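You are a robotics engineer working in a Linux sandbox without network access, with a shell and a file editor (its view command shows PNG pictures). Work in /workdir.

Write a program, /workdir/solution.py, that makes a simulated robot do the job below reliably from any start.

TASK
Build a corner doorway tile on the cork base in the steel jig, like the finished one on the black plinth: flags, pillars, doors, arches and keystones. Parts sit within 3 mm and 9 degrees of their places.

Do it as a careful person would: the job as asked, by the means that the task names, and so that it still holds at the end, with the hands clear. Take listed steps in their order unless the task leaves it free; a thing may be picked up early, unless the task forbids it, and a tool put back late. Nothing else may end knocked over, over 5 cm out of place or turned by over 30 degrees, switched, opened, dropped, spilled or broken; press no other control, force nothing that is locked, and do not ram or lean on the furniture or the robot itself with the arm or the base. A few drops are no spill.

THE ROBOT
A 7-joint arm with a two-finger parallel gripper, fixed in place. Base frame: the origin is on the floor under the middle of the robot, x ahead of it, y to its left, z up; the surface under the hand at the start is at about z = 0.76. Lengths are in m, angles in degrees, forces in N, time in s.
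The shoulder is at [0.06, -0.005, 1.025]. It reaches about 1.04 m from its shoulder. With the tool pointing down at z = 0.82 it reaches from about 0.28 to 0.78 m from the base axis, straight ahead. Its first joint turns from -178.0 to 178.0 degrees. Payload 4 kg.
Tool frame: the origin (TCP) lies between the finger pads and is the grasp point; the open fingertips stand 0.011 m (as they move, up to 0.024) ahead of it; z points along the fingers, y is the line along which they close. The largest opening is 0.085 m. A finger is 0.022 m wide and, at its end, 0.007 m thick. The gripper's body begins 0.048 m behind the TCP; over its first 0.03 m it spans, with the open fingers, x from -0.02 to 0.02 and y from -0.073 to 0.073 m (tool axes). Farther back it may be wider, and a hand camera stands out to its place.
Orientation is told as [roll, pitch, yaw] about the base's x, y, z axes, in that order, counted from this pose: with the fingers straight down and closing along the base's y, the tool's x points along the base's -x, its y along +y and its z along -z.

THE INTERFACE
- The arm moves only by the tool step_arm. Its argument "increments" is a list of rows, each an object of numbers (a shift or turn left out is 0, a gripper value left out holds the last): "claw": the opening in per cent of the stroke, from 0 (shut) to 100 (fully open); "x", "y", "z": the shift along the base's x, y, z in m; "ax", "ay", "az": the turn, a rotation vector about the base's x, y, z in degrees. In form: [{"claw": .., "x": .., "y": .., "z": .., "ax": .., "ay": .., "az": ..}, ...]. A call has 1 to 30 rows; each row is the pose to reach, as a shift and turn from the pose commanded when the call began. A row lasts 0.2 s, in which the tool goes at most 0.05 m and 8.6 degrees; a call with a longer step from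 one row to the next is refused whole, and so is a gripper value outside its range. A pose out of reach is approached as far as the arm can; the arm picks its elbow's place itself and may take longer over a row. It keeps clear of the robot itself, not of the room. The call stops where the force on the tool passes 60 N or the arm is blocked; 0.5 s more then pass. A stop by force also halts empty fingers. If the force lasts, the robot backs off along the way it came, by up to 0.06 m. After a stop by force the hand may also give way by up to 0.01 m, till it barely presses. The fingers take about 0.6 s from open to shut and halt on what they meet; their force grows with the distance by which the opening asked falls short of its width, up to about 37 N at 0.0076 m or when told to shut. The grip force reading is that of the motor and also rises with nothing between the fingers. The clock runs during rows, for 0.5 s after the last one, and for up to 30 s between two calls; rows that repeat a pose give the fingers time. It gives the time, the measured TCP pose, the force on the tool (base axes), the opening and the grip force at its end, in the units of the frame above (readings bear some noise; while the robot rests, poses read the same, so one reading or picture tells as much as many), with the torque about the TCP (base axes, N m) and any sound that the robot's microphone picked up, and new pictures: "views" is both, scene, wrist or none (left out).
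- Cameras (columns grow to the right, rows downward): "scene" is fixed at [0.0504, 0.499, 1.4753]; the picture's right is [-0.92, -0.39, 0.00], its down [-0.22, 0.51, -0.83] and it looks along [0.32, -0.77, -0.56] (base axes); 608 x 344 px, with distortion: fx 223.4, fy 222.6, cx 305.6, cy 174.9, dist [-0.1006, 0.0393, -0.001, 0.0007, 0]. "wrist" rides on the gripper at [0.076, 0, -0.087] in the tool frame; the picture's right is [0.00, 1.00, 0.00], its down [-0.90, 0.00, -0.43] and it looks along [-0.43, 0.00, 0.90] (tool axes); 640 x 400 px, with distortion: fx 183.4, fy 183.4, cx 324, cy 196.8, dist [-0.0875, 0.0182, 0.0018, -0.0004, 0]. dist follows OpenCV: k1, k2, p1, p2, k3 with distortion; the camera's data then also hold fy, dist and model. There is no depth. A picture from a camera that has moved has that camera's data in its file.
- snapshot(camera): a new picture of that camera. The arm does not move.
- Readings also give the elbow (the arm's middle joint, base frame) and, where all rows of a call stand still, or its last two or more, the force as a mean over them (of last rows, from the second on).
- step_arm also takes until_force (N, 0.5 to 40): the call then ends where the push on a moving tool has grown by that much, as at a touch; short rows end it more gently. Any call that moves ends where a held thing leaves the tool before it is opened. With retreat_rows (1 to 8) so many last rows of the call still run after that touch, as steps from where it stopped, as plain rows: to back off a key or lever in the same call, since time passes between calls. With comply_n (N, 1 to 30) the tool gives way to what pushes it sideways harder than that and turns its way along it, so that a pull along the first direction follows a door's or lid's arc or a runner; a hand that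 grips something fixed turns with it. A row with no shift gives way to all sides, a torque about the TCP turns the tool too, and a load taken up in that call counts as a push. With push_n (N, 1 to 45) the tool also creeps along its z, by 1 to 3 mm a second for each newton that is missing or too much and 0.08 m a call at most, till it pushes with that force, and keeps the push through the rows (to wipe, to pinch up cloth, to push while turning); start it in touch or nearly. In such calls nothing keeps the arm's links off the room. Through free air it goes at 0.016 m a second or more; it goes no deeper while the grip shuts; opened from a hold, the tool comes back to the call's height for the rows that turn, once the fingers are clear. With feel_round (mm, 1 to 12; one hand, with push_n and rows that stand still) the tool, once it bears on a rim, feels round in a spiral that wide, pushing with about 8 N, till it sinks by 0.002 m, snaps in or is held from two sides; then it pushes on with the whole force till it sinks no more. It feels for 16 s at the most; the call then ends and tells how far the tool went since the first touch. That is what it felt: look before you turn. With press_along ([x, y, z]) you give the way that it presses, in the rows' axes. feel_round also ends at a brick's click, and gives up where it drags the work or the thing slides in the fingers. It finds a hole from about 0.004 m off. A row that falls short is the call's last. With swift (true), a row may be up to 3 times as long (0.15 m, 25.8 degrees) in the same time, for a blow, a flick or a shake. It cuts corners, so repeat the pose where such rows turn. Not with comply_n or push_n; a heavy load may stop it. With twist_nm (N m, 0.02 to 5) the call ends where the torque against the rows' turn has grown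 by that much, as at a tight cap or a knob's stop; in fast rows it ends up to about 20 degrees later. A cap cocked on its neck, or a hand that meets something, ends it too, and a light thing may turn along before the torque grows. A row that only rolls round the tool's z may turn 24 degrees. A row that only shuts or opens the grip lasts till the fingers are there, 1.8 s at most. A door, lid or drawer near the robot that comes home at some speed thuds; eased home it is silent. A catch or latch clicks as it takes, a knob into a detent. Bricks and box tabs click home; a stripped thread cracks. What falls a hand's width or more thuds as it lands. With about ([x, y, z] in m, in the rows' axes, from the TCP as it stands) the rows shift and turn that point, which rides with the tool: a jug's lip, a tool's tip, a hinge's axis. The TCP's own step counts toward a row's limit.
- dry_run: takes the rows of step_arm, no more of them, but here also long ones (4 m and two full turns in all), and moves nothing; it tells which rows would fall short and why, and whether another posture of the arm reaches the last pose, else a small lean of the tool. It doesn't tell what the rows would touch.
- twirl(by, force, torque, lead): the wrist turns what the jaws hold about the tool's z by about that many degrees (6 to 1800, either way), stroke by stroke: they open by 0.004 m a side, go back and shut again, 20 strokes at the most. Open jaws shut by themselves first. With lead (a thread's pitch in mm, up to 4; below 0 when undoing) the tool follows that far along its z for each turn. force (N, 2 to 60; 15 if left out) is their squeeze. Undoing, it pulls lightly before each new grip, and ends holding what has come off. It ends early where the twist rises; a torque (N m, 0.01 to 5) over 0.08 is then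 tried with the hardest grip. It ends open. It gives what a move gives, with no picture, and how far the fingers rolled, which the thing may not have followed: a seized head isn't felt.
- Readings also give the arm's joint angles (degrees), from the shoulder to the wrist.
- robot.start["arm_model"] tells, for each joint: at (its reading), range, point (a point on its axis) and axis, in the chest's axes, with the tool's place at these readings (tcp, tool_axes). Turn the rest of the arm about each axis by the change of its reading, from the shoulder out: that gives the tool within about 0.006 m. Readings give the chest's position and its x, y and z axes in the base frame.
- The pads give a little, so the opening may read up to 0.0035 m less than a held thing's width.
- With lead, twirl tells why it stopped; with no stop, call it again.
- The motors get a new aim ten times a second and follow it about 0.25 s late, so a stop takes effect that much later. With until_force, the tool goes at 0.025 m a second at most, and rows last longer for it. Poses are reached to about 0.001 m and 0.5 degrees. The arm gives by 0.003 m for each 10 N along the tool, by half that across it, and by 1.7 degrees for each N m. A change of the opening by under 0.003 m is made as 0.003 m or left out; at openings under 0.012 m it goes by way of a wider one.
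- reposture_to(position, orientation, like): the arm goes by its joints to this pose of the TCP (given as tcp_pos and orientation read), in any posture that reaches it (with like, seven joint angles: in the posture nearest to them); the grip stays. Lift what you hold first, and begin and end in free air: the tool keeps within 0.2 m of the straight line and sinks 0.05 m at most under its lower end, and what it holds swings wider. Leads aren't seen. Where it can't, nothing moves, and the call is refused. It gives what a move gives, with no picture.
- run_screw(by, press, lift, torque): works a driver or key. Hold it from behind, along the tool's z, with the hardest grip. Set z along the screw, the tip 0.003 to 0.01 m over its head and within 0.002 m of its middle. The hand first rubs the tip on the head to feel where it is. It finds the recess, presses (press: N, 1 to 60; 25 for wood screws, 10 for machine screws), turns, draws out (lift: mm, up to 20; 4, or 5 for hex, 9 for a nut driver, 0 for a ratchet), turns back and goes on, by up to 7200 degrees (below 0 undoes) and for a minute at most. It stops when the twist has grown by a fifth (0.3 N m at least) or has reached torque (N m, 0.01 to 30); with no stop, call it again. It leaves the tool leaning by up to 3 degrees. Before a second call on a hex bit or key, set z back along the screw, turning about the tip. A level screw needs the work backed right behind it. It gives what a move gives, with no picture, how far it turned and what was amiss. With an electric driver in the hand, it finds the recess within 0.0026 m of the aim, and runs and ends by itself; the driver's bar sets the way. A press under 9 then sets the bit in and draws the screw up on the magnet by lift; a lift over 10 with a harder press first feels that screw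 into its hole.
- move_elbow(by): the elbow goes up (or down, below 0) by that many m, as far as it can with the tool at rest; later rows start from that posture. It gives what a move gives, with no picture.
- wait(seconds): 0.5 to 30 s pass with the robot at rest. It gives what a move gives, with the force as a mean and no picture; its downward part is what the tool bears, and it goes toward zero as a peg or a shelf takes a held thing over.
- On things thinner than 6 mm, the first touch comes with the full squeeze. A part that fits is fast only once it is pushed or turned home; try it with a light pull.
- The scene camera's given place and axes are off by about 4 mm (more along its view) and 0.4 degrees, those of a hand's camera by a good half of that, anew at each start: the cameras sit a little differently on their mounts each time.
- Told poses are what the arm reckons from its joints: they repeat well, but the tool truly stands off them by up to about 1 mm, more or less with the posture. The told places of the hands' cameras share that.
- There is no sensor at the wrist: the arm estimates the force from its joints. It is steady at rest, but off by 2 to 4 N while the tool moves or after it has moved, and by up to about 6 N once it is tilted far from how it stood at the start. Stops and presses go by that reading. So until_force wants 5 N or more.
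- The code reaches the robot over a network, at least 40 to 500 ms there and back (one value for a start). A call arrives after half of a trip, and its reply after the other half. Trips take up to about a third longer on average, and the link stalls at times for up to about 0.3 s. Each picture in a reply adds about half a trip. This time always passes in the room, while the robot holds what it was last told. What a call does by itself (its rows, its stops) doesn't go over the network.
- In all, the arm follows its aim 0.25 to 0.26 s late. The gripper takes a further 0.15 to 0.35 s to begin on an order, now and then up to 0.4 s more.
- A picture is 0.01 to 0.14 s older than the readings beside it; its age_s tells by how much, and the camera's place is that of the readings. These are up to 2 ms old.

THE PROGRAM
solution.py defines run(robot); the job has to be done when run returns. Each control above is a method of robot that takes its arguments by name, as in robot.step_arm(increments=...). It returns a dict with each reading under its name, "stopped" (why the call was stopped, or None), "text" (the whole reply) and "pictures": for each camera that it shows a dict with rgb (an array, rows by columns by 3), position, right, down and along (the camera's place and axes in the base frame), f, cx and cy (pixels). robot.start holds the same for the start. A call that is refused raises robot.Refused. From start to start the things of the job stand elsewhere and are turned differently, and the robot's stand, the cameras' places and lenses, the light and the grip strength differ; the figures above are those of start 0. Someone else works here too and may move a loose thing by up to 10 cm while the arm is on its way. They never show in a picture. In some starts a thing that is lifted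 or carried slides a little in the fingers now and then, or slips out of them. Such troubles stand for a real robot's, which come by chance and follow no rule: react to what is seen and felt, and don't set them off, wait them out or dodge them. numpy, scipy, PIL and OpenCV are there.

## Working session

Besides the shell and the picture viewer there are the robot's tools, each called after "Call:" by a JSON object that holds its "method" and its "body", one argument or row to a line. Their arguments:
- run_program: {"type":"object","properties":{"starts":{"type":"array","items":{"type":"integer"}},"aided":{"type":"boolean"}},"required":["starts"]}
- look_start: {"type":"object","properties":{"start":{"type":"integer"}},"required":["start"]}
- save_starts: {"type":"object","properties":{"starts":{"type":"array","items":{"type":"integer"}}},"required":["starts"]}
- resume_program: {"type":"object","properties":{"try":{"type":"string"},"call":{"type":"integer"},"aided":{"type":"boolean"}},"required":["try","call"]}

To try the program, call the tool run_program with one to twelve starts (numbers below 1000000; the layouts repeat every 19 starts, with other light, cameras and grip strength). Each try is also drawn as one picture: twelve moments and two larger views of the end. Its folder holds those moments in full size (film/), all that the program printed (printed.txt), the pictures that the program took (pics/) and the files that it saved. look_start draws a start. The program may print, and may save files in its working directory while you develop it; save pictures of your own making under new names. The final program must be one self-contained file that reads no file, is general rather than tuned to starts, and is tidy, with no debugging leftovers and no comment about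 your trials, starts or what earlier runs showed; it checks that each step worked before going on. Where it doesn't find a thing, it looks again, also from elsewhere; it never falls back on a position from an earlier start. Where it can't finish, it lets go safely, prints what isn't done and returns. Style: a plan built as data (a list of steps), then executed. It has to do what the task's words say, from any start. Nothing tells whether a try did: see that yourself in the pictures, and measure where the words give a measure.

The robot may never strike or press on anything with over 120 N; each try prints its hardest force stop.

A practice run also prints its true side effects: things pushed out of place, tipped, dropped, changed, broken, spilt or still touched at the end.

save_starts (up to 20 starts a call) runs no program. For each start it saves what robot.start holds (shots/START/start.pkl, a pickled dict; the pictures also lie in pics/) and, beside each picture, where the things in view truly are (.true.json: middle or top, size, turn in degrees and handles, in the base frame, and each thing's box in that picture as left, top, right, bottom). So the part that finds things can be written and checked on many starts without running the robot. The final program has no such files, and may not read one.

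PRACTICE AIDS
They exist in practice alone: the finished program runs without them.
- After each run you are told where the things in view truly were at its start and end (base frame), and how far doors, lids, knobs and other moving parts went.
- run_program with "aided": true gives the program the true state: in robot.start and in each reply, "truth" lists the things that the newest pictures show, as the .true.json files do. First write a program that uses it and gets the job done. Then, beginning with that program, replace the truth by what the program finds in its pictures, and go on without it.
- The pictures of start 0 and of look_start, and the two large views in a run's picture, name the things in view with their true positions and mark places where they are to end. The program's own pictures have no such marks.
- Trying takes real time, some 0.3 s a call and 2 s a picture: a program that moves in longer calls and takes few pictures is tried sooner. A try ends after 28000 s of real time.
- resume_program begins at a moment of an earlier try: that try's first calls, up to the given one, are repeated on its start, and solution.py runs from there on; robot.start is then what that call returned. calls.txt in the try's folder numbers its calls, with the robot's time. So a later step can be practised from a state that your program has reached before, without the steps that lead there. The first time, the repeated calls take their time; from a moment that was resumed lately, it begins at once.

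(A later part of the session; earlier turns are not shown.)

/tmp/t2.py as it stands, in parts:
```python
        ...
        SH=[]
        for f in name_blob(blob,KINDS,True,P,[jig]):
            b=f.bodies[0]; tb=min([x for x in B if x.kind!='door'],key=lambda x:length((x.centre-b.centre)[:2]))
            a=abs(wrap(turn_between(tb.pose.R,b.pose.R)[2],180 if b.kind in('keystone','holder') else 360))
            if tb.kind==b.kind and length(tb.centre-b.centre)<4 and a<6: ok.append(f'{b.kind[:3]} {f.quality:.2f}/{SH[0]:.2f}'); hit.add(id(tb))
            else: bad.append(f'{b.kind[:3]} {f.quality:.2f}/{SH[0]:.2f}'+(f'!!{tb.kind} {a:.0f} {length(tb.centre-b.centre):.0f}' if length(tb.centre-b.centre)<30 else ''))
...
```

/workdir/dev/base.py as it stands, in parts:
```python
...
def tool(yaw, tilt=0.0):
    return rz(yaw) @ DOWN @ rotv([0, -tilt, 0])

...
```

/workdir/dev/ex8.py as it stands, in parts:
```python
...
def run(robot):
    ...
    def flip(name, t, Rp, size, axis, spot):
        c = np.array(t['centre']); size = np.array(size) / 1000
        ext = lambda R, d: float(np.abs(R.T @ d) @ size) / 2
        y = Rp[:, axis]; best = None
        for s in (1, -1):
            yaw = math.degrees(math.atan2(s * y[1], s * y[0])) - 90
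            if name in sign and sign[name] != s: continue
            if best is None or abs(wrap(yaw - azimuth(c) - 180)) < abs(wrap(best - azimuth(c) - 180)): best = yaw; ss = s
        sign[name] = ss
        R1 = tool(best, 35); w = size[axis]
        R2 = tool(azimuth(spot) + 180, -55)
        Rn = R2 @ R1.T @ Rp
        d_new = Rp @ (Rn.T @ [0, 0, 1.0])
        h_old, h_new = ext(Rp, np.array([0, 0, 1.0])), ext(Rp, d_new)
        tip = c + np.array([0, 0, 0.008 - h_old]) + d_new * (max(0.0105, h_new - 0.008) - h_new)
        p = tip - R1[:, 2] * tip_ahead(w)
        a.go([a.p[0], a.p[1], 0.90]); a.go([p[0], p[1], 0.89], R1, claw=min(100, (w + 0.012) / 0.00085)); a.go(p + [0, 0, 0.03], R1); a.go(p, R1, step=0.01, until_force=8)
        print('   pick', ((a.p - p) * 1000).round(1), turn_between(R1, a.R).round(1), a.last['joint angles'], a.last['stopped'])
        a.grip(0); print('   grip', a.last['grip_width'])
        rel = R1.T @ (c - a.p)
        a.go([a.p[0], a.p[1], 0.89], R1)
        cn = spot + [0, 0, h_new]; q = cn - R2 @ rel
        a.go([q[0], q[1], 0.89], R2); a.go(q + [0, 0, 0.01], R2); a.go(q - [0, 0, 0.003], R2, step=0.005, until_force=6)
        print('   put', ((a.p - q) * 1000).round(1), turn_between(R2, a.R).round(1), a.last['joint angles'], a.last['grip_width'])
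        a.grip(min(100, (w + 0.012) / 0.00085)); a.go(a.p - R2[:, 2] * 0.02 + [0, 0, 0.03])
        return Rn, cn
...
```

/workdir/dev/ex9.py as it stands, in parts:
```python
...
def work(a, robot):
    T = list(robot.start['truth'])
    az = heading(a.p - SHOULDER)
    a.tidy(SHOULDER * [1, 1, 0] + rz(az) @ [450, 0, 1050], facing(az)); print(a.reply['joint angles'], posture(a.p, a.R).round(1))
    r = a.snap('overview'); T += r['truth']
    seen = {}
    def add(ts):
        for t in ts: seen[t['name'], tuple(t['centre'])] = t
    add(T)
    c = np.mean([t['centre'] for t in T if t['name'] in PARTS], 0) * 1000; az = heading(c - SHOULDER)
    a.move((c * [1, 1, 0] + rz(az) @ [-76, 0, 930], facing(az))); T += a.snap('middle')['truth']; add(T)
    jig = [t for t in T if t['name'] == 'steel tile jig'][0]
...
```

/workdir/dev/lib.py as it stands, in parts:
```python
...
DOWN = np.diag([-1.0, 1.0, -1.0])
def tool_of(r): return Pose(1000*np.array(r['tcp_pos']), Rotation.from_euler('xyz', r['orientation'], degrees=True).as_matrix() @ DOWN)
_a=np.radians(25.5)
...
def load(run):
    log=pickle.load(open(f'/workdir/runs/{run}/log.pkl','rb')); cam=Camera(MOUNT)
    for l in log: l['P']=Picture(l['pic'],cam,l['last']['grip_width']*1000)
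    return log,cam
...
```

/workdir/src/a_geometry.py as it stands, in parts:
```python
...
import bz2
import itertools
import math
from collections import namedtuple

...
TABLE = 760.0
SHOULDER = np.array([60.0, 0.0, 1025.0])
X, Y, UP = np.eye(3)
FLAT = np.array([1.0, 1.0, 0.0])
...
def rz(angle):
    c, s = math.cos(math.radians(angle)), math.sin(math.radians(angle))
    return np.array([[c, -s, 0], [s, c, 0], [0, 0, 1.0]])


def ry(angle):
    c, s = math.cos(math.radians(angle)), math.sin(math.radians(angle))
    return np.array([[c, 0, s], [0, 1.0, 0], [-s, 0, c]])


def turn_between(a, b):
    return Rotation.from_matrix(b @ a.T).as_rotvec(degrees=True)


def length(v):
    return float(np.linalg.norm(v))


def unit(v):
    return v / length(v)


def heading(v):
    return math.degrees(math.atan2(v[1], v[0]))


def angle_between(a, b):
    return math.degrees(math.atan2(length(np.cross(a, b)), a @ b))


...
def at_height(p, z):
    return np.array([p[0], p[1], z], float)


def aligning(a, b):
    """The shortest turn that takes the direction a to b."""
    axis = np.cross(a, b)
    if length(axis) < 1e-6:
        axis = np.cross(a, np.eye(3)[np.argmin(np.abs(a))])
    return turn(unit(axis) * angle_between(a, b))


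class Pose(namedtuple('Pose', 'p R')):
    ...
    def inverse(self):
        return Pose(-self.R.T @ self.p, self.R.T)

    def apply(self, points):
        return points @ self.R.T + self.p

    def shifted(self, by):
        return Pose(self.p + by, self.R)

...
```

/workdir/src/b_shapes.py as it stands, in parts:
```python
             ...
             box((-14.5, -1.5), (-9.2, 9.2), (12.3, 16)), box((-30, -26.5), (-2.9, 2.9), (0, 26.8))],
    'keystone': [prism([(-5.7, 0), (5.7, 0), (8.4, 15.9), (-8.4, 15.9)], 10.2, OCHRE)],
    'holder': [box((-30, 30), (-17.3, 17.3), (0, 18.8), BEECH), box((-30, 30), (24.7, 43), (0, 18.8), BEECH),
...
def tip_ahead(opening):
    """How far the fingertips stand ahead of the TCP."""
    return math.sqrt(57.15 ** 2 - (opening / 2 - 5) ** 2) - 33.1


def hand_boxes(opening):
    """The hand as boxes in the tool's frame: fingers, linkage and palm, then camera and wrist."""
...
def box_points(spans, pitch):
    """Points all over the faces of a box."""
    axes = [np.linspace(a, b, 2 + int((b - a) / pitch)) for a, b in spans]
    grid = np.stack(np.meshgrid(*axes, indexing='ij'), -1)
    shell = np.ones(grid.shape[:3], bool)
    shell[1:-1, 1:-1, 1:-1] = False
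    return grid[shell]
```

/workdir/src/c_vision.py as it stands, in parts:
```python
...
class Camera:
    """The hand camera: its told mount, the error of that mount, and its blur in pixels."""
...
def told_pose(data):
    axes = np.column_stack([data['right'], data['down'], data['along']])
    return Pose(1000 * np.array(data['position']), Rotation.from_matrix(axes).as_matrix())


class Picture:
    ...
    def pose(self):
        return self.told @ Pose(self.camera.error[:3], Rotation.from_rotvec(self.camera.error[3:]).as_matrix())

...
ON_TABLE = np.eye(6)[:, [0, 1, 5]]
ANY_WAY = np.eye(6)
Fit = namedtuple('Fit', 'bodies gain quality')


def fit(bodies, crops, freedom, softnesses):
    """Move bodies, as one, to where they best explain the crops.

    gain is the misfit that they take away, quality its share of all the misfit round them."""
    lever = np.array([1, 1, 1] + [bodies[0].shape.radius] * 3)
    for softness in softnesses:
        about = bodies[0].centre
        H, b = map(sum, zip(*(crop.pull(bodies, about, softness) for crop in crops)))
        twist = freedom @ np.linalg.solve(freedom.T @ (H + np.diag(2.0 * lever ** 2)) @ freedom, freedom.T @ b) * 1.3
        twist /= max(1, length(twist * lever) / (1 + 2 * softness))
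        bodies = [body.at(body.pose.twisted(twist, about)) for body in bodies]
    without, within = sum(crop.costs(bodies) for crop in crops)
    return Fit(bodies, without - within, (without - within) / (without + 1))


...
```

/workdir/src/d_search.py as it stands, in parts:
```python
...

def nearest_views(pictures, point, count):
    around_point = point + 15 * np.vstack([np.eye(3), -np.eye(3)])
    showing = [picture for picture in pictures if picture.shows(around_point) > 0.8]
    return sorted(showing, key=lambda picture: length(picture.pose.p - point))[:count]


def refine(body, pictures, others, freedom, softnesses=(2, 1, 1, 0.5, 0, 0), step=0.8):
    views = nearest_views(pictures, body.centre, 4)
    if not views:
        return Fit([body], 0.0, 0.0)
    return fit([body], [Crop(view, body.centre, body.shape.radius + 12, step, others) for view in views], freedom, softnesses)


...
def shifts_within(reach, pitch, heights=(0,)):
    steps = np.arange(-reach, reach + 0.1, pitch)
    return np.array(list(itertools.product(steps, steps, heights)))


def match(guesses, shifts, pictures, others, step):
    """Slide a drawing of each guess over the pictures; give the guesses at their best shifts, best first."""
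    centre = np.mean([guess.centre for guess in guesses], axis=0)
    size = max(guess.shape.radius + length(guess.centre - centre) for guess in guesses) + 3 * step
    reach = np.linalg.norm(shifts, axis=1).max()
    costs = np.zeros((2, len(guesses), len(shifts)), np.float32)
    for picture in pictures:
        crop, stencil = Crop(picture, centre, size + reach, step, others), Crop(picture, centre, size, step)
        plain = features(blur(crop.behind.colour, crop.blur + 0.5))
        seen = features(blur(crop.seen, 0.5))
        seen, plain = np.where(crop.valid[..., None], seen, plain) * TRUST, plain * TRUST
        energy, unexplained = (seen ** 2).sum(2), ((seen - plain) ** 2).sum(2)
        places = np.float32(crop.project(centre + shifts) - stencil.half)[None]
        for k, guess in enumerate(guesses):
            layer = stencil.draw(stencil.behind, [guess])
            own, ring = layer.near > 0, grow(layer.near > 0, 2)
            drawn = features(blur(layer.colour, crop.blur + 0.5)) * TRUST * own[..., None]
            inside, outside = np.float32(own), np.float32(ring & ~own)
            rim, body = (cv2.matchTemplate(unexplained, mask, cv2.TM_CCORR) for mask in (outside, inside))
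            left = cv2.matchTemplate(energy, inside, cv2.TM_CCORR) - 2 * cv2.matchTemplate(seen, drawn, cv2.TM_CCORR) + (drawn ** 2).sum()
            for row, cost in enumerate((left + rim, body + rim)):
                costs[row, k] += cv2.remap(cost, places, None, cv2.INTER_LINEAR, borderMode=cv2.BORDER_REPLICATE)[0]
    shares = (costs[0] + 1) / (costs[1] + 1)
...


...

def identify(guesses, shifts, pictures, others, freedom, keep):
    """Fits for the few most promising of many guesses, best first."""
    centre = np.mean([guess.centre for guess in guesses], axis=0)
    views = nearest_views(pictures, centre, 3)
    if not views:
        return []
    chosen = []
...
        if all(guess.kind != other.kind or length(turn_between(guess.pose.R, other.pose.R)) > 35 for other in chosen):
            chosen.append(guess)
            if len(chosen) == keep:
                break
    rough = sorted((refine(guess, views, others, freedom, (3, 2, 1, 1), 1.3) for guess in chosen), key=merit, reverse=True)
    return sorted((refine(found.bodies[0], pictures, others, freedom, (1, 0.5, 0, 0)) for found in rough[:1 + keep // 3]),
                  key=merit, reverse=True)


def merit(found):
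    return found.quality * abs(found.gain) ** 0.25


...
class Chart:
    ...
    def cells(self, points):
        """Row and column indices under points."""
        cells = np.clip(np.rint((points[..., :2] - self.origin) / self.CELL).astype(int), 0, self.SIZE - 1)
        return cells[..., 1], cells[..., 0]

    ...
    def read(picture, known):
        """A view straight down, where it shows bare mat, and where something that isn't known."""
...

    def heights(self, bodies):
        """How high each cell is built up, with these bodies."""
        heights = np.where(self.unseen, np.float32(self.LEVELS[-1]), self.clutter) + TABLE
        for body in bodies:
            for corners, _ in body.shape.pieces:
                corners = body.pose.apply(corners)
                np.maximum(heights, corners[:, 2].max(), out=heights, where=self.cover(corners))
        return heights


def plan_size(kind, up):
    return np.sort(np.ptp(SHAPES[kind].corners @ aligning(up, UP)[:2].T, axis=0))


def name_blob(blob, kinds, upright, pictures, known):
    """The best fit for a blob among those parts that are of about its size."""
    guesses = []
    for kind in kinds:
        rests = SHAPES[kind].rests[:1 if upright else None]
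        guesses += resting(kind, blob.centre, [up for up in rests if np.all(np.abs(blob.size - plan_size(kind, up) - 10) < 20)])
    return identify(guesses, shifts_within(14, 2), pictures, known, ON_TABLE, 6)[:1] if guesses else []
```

View /tmp/a.png

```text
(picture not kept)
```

```bash
cd /workdir; python3 - <<'E'
s=open('src/d_search.py').read()
s=s.replace("""    return [guesses[k].at(guesses[k].pose.shifted(shifts[shares[k].argmin()])) for k in np.argsort(shares.min(1))]
""","""    return [(guesses[k].at(guesses[k].pose.shifted(shifts[shares[k].argmin()])), shares[k].min()) for k in np.argsort(shares.min(1))]
""")
s=s.replace("""    for guess in match(guesses, shifts, views, others, 1.6):
""","""    for guess, share in match(guesses, shifts, views, others, 1.6):
        SH.append(share)
""")
s=s.replace("np.abs(blob.size - plan_size(kind, up) - 5) < 17","np.abs(blob.size - plan_size(kind, up) - 10) < 20")
s=s.replace("shifts_within(10, 2)","shifts_within(14, 2)")
open('src/d_search.py','w').write(s)
s=open('/tmp/t2.py').read()
s=s.replace("        for f in name_blob","        SH=[]\n        for f in name_blob").replace("{f.quality:.2f}","{f.quality:.2f}/{SH[0]:.2f}")
open('/tmp/t2.py','w').write(s)
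E
export OMP_NUM_THREADS=1 OPENBLAS_NUM_THREADS=1; python3 /tmp/t2.py 0 > /tmp/o0 2>&1 & python3 /tmp/t2.py 1 > /tmp/o1 2>&1; wait; cat /tmp/o0 /tmp/o1
```

```text
011_start100 blur 0.65 t 2.4 19.7 
  ok arc 0.67/0.21 arc 0.77/0.15 hol 0.74/0.25 hol 0.75/0.26 hol 0.80/0.11 hol 0.80/0.12 jam 0.65/0.28 jam 0.67/0.19 key 0.80/0.18 key 0.81/0.16 pil 0.67/0.25 pla 0.81/0.19 
  bad arc 0.08/0.69 pla 0.30/0.49 pla 0.44/0.25 pla 0.23/0.94 hol -0.33/0.88 pla 0.40/0.35 pla 0.40/0.33 
  missed []
011_start105 blur 1.10 t 2.2 26.5 
  ok arc 0.84/0.13 arc 0.84/0.17 hol 0.79/0.14 hol 0.89/0.12 hol 0.90/0.08 hol 0.90/0.12 jam 0.81/0.19 jam 0.83/0.15 key 0.87/0.16 key 0.88/0.18 pil 0.82/0.24 pla 0.88/0.11 
  bad arc -0.24/1.08 pil -1.48/2.99 jam 0.01/1.03 hol 0.37/0.44 pla 0.55/0.27 pla 0.29/0.86 hol -0.18/0.82 pla 0.47/0.31 pla 0.45/0.31 pla 0.21/0.51 
  missed []
012_start106 blur 0.65 t 2.9 24.2 
  ok arc 0.72/0.21 arc 0.78/0.18 hol 0.75/0.29 hol 0.79/0.12 hol 0.82/0.12 hol 0.86/0.11 jam 0.70/0.20 jam 0.71/0.14 key 0.79/0.16 key 0.80/0.15 
  bad pla 0.39/0.29 pla 0.38/0.33 hol 0.19/0.89 pla 0.40/0.34 pil 0.12/0.74 jam -0.66/1.67 pil -0.51/1.43 hol -0.33/0.85 jam 0.06/0.94 hol -1.83/2.57 pla 0.28/0.59 hol -1.04/4.50 
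  missed ['plain flag', 'pillar']
012_start112 blur 1.25 t 1.9 24.6 
  ok arc 0.85/0.17 arc 0.87/0.15 hol 0.80/0.30 hol 0.89/0.09 hol 0.89/0.10 jam 0.65/0.36 jam 0.80/0.16 key 0.88/0.17 key 0.89/0.20 pil 0.76/0.21 pla 0.89/0.11 
  bad hol -1.28/3.58 jam 0.01/0.91 hol 0.42/0.39 jam 0.04/0.92 key 0.11/0.71 pla 0.54/0.30 pla 0.31/0.87 jam -0.57/1.46 hol 0.06/0.70 hol 0.60/0.49 arc 0.17/0.63!!holed flag 29 15 hol 0.48/0.30 pla 0.48/0.30 
  missed ['holed flag']
012_start115 blur 0.65 t 2.0 22.7 
  ok arc 0.78/0.14 arc 0.80/0.12 hol 0.74/0.22 hol 0.83/0.16 hol 0.85/0.12 hol 0.86/0.10 jam 0.68/0.24 jam 0.71/0.17 key 0.80/0.16 key 0.81/0.17 pil 0.72/0.22 pla 0.83/0.11 
  bad pla 0.43/0.30 pla 0.40/0.33 pla 0.21/0.94 pla 0.41/0.34 arc -0.46/1.49 hol -0.30/0.84 jam 0.12/0.77 jam -1.38/2.89 pla 0.27/0.55 pla 0.14/0.56 
  missed []
011_start102 blur 0.65 t 2.2 26.4 
  ok arc 0.76/0.18 arc 0.77/0.23 hol 0.73/0.21 hol 0.84/0.14 hol 0.85/0.11 hol 0.85/0.14 jam 0.70/0.19 jam 0.72/0.13 key 0.77/0.20 key 0.79/0.19 pil 0.70/0.19 pla 0.81/0.18 
  bad arc -0.37/1.23 jam -1.48/2.82 jam -0.01/0.95 hol 0.30/0.42 hol 0.21/0.82 pla 0.24/0.31 hol -1.40/1.37 pla 0.37/0.35 pla 0.38/0.34 pla 0.17/0.60 
  missed []
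012_start101 blur 1.10 t 1.9 23.9 
  ok arc 0.84/0.17 arc 0.86/0.20 hol 0.79/0.32 hol 0.87/0.11 hol 0.87/0.11 hol 0.89/0.10 jam 0.79/0.17 jam 0.81/0.18 key 0.85/0.20 key 0.88/0.21 pil 0.78/0.35 pla 0.88/0.11 
  bad arc -1.53/4.28 jam 0.03/0.87 hol 0.41/0.41 jam -0.06/0.90 pla 0.46/0.30 hol 0.26/0.92 hol -0.07/0.72 pla 0.47/0.30 pla 0.47/0.31 pla 0.19/0.58 
  missed []
012_start107 blur 0.65 t 2.0 24.0 
  ok arc 0.76/0.16 arc 0.79/0.22 hol 0.74/0.28 hol 0.76/0.17 hol 0.86/0.13 hol 0.87/0.09 jam 0.73/0.20 jam 0.74/0.15 key 0.71/0.22 key 0.82/0.15 pla 0.86/0.11 
  bad pla 0.47/0.30 pla 0.40/0.33 pla 0.25/0.88 pla 0.40/0.34 hol -0.24/0.81 jam -0.00/0.85 arc -1.56/3.93 pla 0.28/0.53 jam 0.42/0.49!!pillar 91 10 
  missed ['pillar']
012_start114 blur 0.80 t 2.0 22.2 
  ok arc 0.77/0.21 arc 0.78/0.14 hol 0.74/0.20 hol 0.78/0.20 hol 0.81/0.13 hol 0.86/0.13 jam 0.70/0.24 jam 0.78/0.16 key 0.84/0.15 key 0.84/0.16 pil 0.70/0.19 pla 0.87/0.08 
  bad pla 0.48/0.28 pla 0.42/0.32 pla 0.22/0.87 pla 0.43/0.33 key -1.14/5.73 jam -0.48/1.12 hol -0.33/0.87 jam 0.17/0.76 arc -1.82/4.07 jam 0.30/0.50 
  missed []
```

```bash
cd /workdir; python3 - <<'E'
import pickle,numpy as np
for k in range(19):
    st=pickle.load(open(f'shots/{k}/start.pkl','rb'))
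    print(k,st['chest position'],st['arm_model']['joints'][1]['point'] if isinstance(st['arm_model'],dict) and 'joints' in st['arm_model'] else '',st['grip_width'],end=' | ')
print(str(st['arm_model'])[:700])
E
grep -h -o "stopped in row [0-9]*: [a-z ,]*" -r runs/*/printed.txt runs/*/calls.txt | sed 's/row [0-9]*//' | sort | uniq -c; head -c 900 runs/009_start3/calls.txt; grep -n feel runs/009_start3/calls.txt | head -3 | cut -c1-600
```

```text
0 [0.0001, 0.0001, 1.0249]  0.0851 | 1 [0.0, -0.0, 1.0247]  0.0851 | 2 [-0.0001, 0.0, 1.0249]  0.0851 | 3 [-0.0001, -0.0001, 1.0249]  0.0851 | 4 [0.0001, 0.0001, 1.0248]  0.0853 | 5 [0.0001, 0.0001, 1.0249]  0.0852 | 6 [-0.0, 0.0, 1.0247]  0.0851 | 7 [-0.0002, 0.0001, 1.025]  0.0853 | 8 [0.0001, 0.0001, 1.0247]  0.0853 | 9 [0.0001, -0.0001, 1.0249]  0.0851 | 10 [-0.0002, -0.0, 1.0248]  0.0853 | 11 [-0.0001, -0.0, 1.0245]  0.0852 | 12 [-0.0, -0.0, 1.0248]  0.0853 | 13 [0.0, -0.0, 1.025]  0.0853 | 14 [-0.0, -0.0001, 1.0246]  0.0853 | 15 [-0.0, -0.0001, 1.0249]  0.085 | 16 [-0.0, -0.0, 1.025]  0.0851 | 17 [-0.0001, -0.0, 1.0247]  0.0852 | 18 [0.0, 0.0001, 1.0248]  0.0852 | {'at': [-61.44, 17.29, 0.44, 88.19, -0.2, 74.43, -118.09], 'range': [[-175.0, 175.0], [-126.0, 126.0], [-175.0, 175.0], [2.0, 145.0], [-175.0, 175.0], [-117.0, 117.0], [-175.0, 175.0]], 'point': [[0.06, 0.0, -0.1284], [0.0553, -0.0026, 0.0], [0.0796, -0.0605, 0.2009], [0.1151, -0.1124, 0.4017], [0.2153, -0.2866, 0.3461], [0.2636, -0.3766, 0.3178], [0.264, -0.3766, 0.1503]], 'axis': [[0.0, 0.0, 1.0], [0.8783, 0.4781, 0.0], [-0.1421, 0.2611, -0.9548], [0.8818, 0.4717, -0.0023], [-0.454, 0.8501, 0.267], [0.8822, 0.4709, 0.0011], [-0.0017, 0.0008, 1.0]], 'slides': [False, False, False, False, False, False, False], 'tcp': [0.2643, -0.3767, 0.0083], 'tool_axes': [[-1.0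, 0.0, -0.0017], [0.0, 1.0, -
     16 stopped in : the force on the tool changed by as much as was asked
      8 stopped in : the held thing left the tool
1 1.0 s step_arm
2 5.8 s step_arm
3 8.5 s step_arm
4 8.7 s snapshot
5 10.2 s step_arm
6 12.5 s step_arm
7 12.7 s snapshot
8 13.8 s step_arm
9 15.3 s step_arm
10 16.2 s step_arm
11 17.1 s step_arm
12 19.1 s step_arm
13 20.5 s step_arm
14 24.9 s step_arm
15 25.2 s snapshot
16 26.9 s step_arm
17 27.8 s step_arm
18 29.7 s step_arm
19 29.9 s snapshot
20 31.0 s step_arm
21 32.3 s step_arm
22 33.4 s step_arm
23 35.2 s step_arm
24 36.6 s step_arm
25 39.9 s step_arm
26 41.0 s step_arm
27 43.0 s step_arm
28 60.3 s step_arm
29 62.1 s step_arm
30 63.2 s step_arm
31 64.5 s step_arm
32 67.4 s step_arm
33 67.7 s snapshot
34 68.7 s step_arm
35 70.0 s step_arm
36 70.9 s step_arm
37 72.9 s step_arm
38 74.3 s step_arm
39 75.6 s step_arm
40 76.7 s step_arm
41 77.7 s step_arm
42 79.2 s step_arm
43 82.9 s step_arm
44 84.6 s step_arm
45 85.7 s step_arm
46 86.8 s step_arm
47 91.1 s step_arm
48 91.4 s snapshot
4
```

```bash
cd /workdir; python3 - <<'E'
s=open('src/d_search.py').read()
s=s.replace("        SH.append(share)\n","")
s=s.replace('''def refine(body, pictures, others, freedom, softnesses=(2, 1, 1, 0.5, 0, 0), step=0.8):
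    views = nearest_views(pictures, body.centre, 4)
    if not views:''','''def refine(body, views, others, freedom, softnesses=(2, 1, 1, 0.5, 0, 0), step=0.8):
    if not views:''')
s=s.replace("def nearest_views(pictures, point, count):","def nearest_views(pictures, point, count=4):")
i=s.index("def identify("); j=s.index("def merit(")
s=s[:i]+'''def identify(guesses, shifts, views, others, freedom, keep=6):
    """The best fit that comes of the few most promising of many guesses."""
    chosen = []
    for guess, share in match(guesses, shifts, views[:3], others, 1.6):
        if share > 0.75 or len(chosen) == keep:
            break
        if all(guess.kind != other.kind or length(turn_between(guess.pose.R, other.pose.R)) > 35 for other in chosen):
            chosen.append(guess)
    rough = sorted((refine(guess, views[:3], others, freedom, (3, 2, 1, 1), 1.3) for guess in chosen), key=merit, reverse=True)
    fine = [refine(found.body, views, others, freedom, (1, 0.5, 0, 0)) for found in rough[:1 + keep // 3]]
    return max(fine, key=merit, default=Fit(guesses[:1], 0.0, 0.0))


'''+s[j:]
s=s.replace('''    def heights(self, bodies):
        """How high each cell is built up, with these bodies."""
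        heights = np.where(self.unseen, np.float32(self.LEVELS[-1]), self.clutter) + TABLE
''','''    def heights(self, bodies, leeway):
        """How high each cell is built up, with these bodies and the clutter taken as lower by some leeway."""
        heights = np.where(self.unseen, np.float32(self.LEVELS[-1]), np.maximum(self.clutter - leeway, 0)) + TABLE
''')
i=s.index("def plan_size(")
s=s[:i]+'''def plan_size(kind, up):
    return np.sort(np.ptp(SHAPES[kind].corners @ aligning(up, UP)[:2].T, axis=0))


def tiles(places, pitch):
    """The middles of the squares that these places fill."""
    _, tile, counts = np.unique(np.floor((places - places.min(0)) / pitch), axis=0, return_inverse=True, return_counts=True)
    return [places[tile == k].mean(0) for k in np.flatnonzero(counts > 12)]
'''
open('src/d_search.py','w').write(s)
s=open('src/c_vision.py').read()
s=s.replace('''Fit = namedtuple('Fit', 'bodies gain quality')
''','''

class Fit(namedtuple('Fit', 'bodies gain quality')):
    """gain is the misfit that the bodies take away, quality its share of all the misfit round them."""

    @property
    def body(self):
        return self.bodies[0]
''')
s=s.replace('''best explain the crops.

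    gain is the misfit that they take away, quality its share of all the misfit round them."""''','''best explain the crops."""''')
s=s.replace('''ANY_WAY = np.eye(6)
''','''LEVEL = np.eye(6)[:, [0, 1, 2, 5]]
ANY_WAY = np.eye(6)
''')
open('src/c_vision.py','w').write(s)
E
cat > src/e_arm.py <<'E'


# ---------------------------------------------------------------- the arm

DOWN = np.diag([-1.0, 1.0, -1.0])
UPPER_ARM, FOREARM, WRIST = 420.8, 314.3, 309.5


class Surprise(Exception):
    """Things are not as they were believed to be."""


class Stuck(Exception):
    """There is no way to go on."""


def facing(yaw):
    """Fingers down, the camera's side towards a heading."""
    return rz(yaw + 180) @ DOWN


def posture(pose):
    """The joint angles for a tool pose with the elbow straight up."""
    w = pose.p - WRIST * pose.R[:, 2] - SHOULDER
    q4 = math.acos(np.clip((w @ w - UPPER_ARM ** 2 - FOREARM ** 2) / (2 * UPPER_ARM * FOREARM), -1, 1))
    q2 = math.atan2(math.hypot(w[0], w[1]), w[2]) - math.atan2(FOREARM * math.sin(q4), UPPER_ARM + FOREARM * math.cos(q4))
    q1, q2, q4 = heading(w), math.degrees(q2), math.degrees(q4)
    m = ry(-q2 - q4) @ rz(-q1) @ pose.R @ rz(180)
    return np.array([q1, q2, 0, q4, -heading(m[:, 2]), math.degrees(math.acos(np.clip(m[2, 2], -1, 1))), -heading([-m[2, 0], m[2, 1]])])


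def attitude(q):
    return rz(q[0]) @ ry(q[1] + q[3]) @ rz(-q[4]) @ ry(q[5]) @ rz(180 - q[6])


def strain(*poses):
    """How awkward poses are for the arm; infinite if one is out of reach."""
    total = 0.0
    for q in map(posture, poses):
        if not (14 < q[3] < 138 and abs(q[4]) < 95 and 22 < q[5] < 112 and abs(q[6]) < 160):
            return math.inf
        total += (max(0, 45 - q[3]) / 30) ** 2 + (max(0, 45 - q[5]) / 20) ** 2 + (q[4] / 100) ** 4 + (q[6] / 160) ** 4
    return total / len(poses)


def within_reach(pose):
    """The pose, brought nearer or farther if it has to be."""
    outward = unit((pose.p - SHOULDER) * FLAT)
    for shift in sorted(range(-400, 300, 10), key=abs):
        if strain(pose.shifted(shift * outward)) < math.inf:
            return pose.shifted(shift * outward)
    raise Surprise('a pose is out of reach')


def between(start, goal, pace):
    """Poses along the straight line to goal, turning as the joints would."""
    q0, q1 = posture(start), posture(goal)
    for count in itertools.count(max(1, math.ceil(length(goal.p - start.p) / pace))):
        poses = [Pose(start.p + (goal.p - start.p) * s, attitude(q0 + (q1 - q0) * s)) for s in np.linspace(0, 1, count + 1)]
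        if all(length(turn_between(a.R, b.R)) <= 8 for a, b in zip(poses, poses[1:])):
            return poses[1:]


class Arm:
    def __init__(self, robot):
        self.robot = robot
        self.note(robot.start)
        self.camera = Camera(self.pose.inverse() @ told_pose(robot.start['pictures']['wrist']))

    def note(self, reply):
        R = Rotation.from_euler('xyz', reply['orientation'], degrees=True).as_matrix() @ DOWN
        self.pose = Pose(1000 * np.array(reply['tcp_pos']), R)
        self.opening, self.joints = 1000 * reply['grip_width'], reply['joint angles']
        return reply['stopped']

    def move(self, *stops, pace=40, opening=None, guard=None):
        """Go through poses. With a guard, stop where the push has grown by that force, and tell if it did."""
        way = [self.pose]
        for stop in stops:
            way += between(way[-1], stop, pace)
        for first in range(1, len(way), 30):
            leg = way[first:first + 30]
            changes = [np.r_[(pose.p - self.pose.p) / 1000, turn_between(self.pose.R, pose.R)] for pose in leg]
            rows = [dict(zip(('x', 'y', 'z', 'ax', 'ay', 'az'), change.tolist())) for change in changes]
            if opening is not None:
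                rows[0]['claw'] = min(100.0, opening / 0.85)
            stopped = self.note(self.robot.step_arm(increments=rows, **({'until_force': guard} if guard else {})))
            if stopped and guard and 'force' in stopped:
                return True
            if stopped or length(leg[-1].p - self.pose.p) > 8 or length(turn_between(self.pose.R, leg[-1].R)) > 3:
                raise Surprise(stopped or 'the arm fell short')
        return False

    def settle(self, pose):
        for _ in range(4):
            self.move(pose, pace=20)
            if length((pose.p - self.pose.p)[:2]) < 0.4:
                break

    def rise(self, by):
        self.move(self.pose.shifted(by * UP), pace=20)

    def feel_in(self, width):
        self.note(self.robot.step_arm(increments=[{}, {}], push_n=8, feel_round=width, press_along=[0, 0, -1]))

    def grip(self, opening):
        self.note(self.robot.step_arm(increments=[{'claw': min(100.0, opening / 0.85)}]))

    def reposture(self, pose):
        angles = Rotation.from_matrix(pose.R @ DOWN).as_euler('xyz', degrees=True)
        self.note(self.robot.reposture_to(position=(pose.p / 1000).tolist(), orientation=angles.tolist(), like=posture(pose).tolist()))

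    def look(self):
        return Picture(self.robot.snapshot(camera='wrist')['pictures']['wrist'], self.camera, self.opening)

    def over(self, point, yaw, height):
        """The pose that holds the camera over a point with the TCP at a height."""
        return within_reach(Pose(at_height(point - facing(yaw) @ self.camera.mount.p, height), facing(yaw)))
E
cat > src/f_grasps.py <<'E'


# ---------------------------------------------------------------- grasps and ways

class Grasp(namedtuple('Grasp', 'tool width slack')):
    """The tool's pose in a part's frame, the part's width there, and the room left beside each pad."""

    @property
    def opening(self):
        return min(84.0, self.width + 2 * self.slack)


@functools.lru_cache(maxsize=None)
def hand_points(opening):
    return np.vstack([box_points(spans, 3 if spans[2][1] > -15 else 8) for spans in hand_boxes(opening)])


def way_in(tool):
    """The steepest way down on which the open jaws pass either side of a part."""
    return unit(tool.R[2, 1] * tool.R[:, 1] - UP)


class Terrain:
    """The heights that the hand has to stay above."""

    def __init__(self, chart, bodies, margin, leeway=0):
        self.chart = chart
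        self.heights = ndimage.maximum_filter(chart.heights(bodies, leeway), 1 + 2 * round(margin / chart.CELL))

    def gap(self, points):
        return (points[:, 2] - self.heights[self.chart.cells(points)]).min()

    def admits(self, tool, grasp):
        points = np.vstack([tool.apply(hand_points(round(opening))) for opening in (grasp.width, grasp.opening)])
        return all(self.gap(points - back * way_in(tool)) > 0.5 for back in (0, 10, 20, 35))

    def route(self, start, goal, radius):
        """A track that keeps over bare table and away from its edge."""
        chart, every = self.chart, 4
        heights = self.heights - TABLE
        lift = np.maximum(*(ndimage.maximum_filter(heights, round(2 * reach / chart.CELL))[::every, ::every] - free
                            for reach, free in ((radius, 0), (60, 50))))
        places = chart.places(*np.indices(heights.shape)[:, ::every, ::every])
        edge = chart.CELL * ndimage.distance_transform_edt(chart.table)[::every, ::every]
        out = np.linalg.norm((places - SHOULDER)[..., :2], axis=-1)
        toll = 1 + 3 * (lift > 0) + lift / 8 + np.maximum(0, 90 - edge) / 10 + np.maximum(0, np.abs(out - 500) - 160) / 8
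        here, there = (tuple(index // every for index in chart.cells(point)) for point in (start, goal))
        steps = list(itertools.product((-1, 0, 1), repeat=2))
        cost = np.full(toll.shape, np.inf)
        cost[there] = 0
        for _ in range(2 * len(toll)):
            padded = np.pad(cost, 1, constant_values=np.inf)
            options = [np.roll(padded, (-a, -b), (0, 1))[1:-1, 1:-1] + toll * math.hypot(a, b) for a, b in steps]
            cost = np.min(options, axis=0)
        track = [start]
        while here != there:
            a, b = min((step for step in steps if any(step)), key=lambda step: options[steps.index(step)][here])
            here = (here[0] + a, here[1] + b)
            track.append(places[here])
        track = ndimage.gaussian_filter1d(np.array(track), 1.5, axis=0, mode='nearest')
        return np.vstack([start, track[2:-2], goal])

    def passage(self, start, goal, track, points, margin):
        """Poses 5 mm apart along a track, each high enough for the points that ride with the tool."""
        q0, q1 = posture(start), posture(goal)
        run = np.r_[0, np.cumsum(np.linalg.norm(np.diff(track[:, :2], axis=0), axis=1) + 1e-6)]
        shares = np.linspace(0, 1, 2 + int(max(run[-1] / 5, np.abs(q1 - q0).max() / 2.2)))
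        xs, ys = (np.interp(shares * run[-1], run, track[:, k]) for k in (0, 1))
        poses = [Pose(np.array([x, y, 0]), attitude(q0 + (q1 - q0) * s)) for x, y, s in zip(xs, ys, shares)]
        needed = np.array([margin - self.gap(pose.apply(points)) for pose in poses])
        apart = np.abs(np.subtract.outer(*[np.arange(len(poses))] * 2))
        heights = np.maximum((needed - 6 * np.maximum(apart - 3, 0)).max(1), start.p[2] + (goal.p[2] - start.p[2]) * shares)
        return [pose.shifted(height * UP) for pose, height in zip(poses, heights)]


def width_along(shape, axis):
    return float(np.ptp(shape.corners @ axis))


def alike(part):
    """The part, and the part turned about if it is then the same."""
    return [part, part.at(part.pose @ Pose(np.zeros(3), rz(180)))][:2 if part.kind in ('door', 'keystone') else 1]


def seating_grasp(part, step, seat, middle, terrain, slack, failed):
    """The best way to take an upright part so that it can go straight to its seat."""
    options = []
    for body, yaw, half_turn in itertools.product(alike(part), step.hand_yaws, (0, 180)):
        R = facing(yaw + half_turn)
        width = width_along(part.shape, R[:, 1])
        grasp = Grasp(Pose(np.array(step.fingertips) + tip_ahead(width) * UP, R), width, slack)
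        take, put = body.pose @ grasp.tool, seat.pose @ grasp.tool
        cost = (strain(take, take.shifted(50 * UP)) + strain(put, put.shifted(step.lift * UP))
                + abs(posture(take)[6] - posture(put)[6]) / 600 - put.R[:, 0] @ (middle - put.p) / 100)
        if cost < math.inf and is_new(take, failed) and terrain.admits(take, grasp):
            options.append((cost + 5 * (not terrain.admits(put.shifted(step.lift * UP), grasp)), body, grasp))
    return min(options, key=lambda option: option[0])[1:] if options else None


def is_new(tool, failed):
    return all(length(tool.p - other.p) > 5 or length(turn_between(tool.R, other.R)) > 15 for other in failed)


@functools.lru_cache(maxsize=None)
def grip_patch(kind, index):
    """Points midway between the jaws, one for each square millimetre on which both bear."""
    shape, axis = SHAPES[kind], np.eye(3)[index]
    along = shape.skin @ axis
    near, far = (shape.skin[side] * (1 - axis) for side in (along < along.min() + 0.6, along > along.max() - 0.6))
    return near[cKDTree(far).query(near)[0] < 0.8] + axis * shape.centre


def turning_grasps(part, slack):
    """Ways to take a part as it lies, each with a side to come up, cheapest first."""
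    shape, options = part.shape, []
    for index, closing in enumerate(np.eye(3)):
        below = -part.pose.R[2]
        if abs(below @ closing) > 0.7:
            continue
        width, patch = width_along(shape, closing), grip_patch(part.kind, index)
        down = unit(below - closing * (below @ closing))
        across = np.cross(closing, down)
        for lean, sign in itertools.product(np.radians(range(-50, 51, 10)), (1, -1)):
            z = down * math.cos(lean) + across * math.sin(lean)
            R = np.column_stack([np.cross(sign * closing, z), sign * closing, z])
            floor = ((shape.corners - shape.centre) @ down).max() - 11 * abs(math.sin(lean))
            tips = np.array([shape.centre + aside * across + (floor - above) * down
                             for aside in range(-36, 37, 3) for above in (1.2, 2.5, 4, 6, 8, 11, 15, 20, 26, 33, 41, 50)])
            x, depth = (np.subtract.outer(tips @ axis, patch @ axis) for axis in (R[:, 0], z))
            bears = (np.abs(x) < 11) & (depth > 0.5) & (depth < 30)
            area = bears.sum(1) + 1e-3
            lever = np.linalg.norm(bears @ patch / area[:, None] - shape.balance, axis=1)
            fine = (area > 8) & (tips @ z - (shape.corners @ z).min() < 48)
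            places = tips - tip_ahead(width) * z
            for up in shape.rests:
                slants = np.array([angle_between(z, below), angle_between(z, -up)])
                room = places @ up + (hand_points(round(width)) @ (R.T @ up)).min() - (shape.corners @ up).min()
                cost = 5 * round(angle_between(up, UP) / 90) + 6 / np.sqrt(area) + lever / 40 + ((slants / 75) ** 2).sum() + 0.3 / np.maximum(room, 0.1)
                if slants.max() < 73:
                    options += [(cost[k], places[k], R, width, up) for k in np.flatnonzero(fine & (room > 1.0))]
    for _, place, R, width, up in sorted(options, key=lambda option: option[0]):
        yield Grasp(Pose(place, R), width, slack), up
E
python3 - <<'E'
s=open('/workdir/src/a_geometry.py').read()
s=s.replace("import itertools\n","import functools\nimport itertools\n").replace("import namedtuple","import Counter, namedtuple")
open('/workdir/src/a_geometry.py','w').write(s)
E
```

```text
(no output)
```

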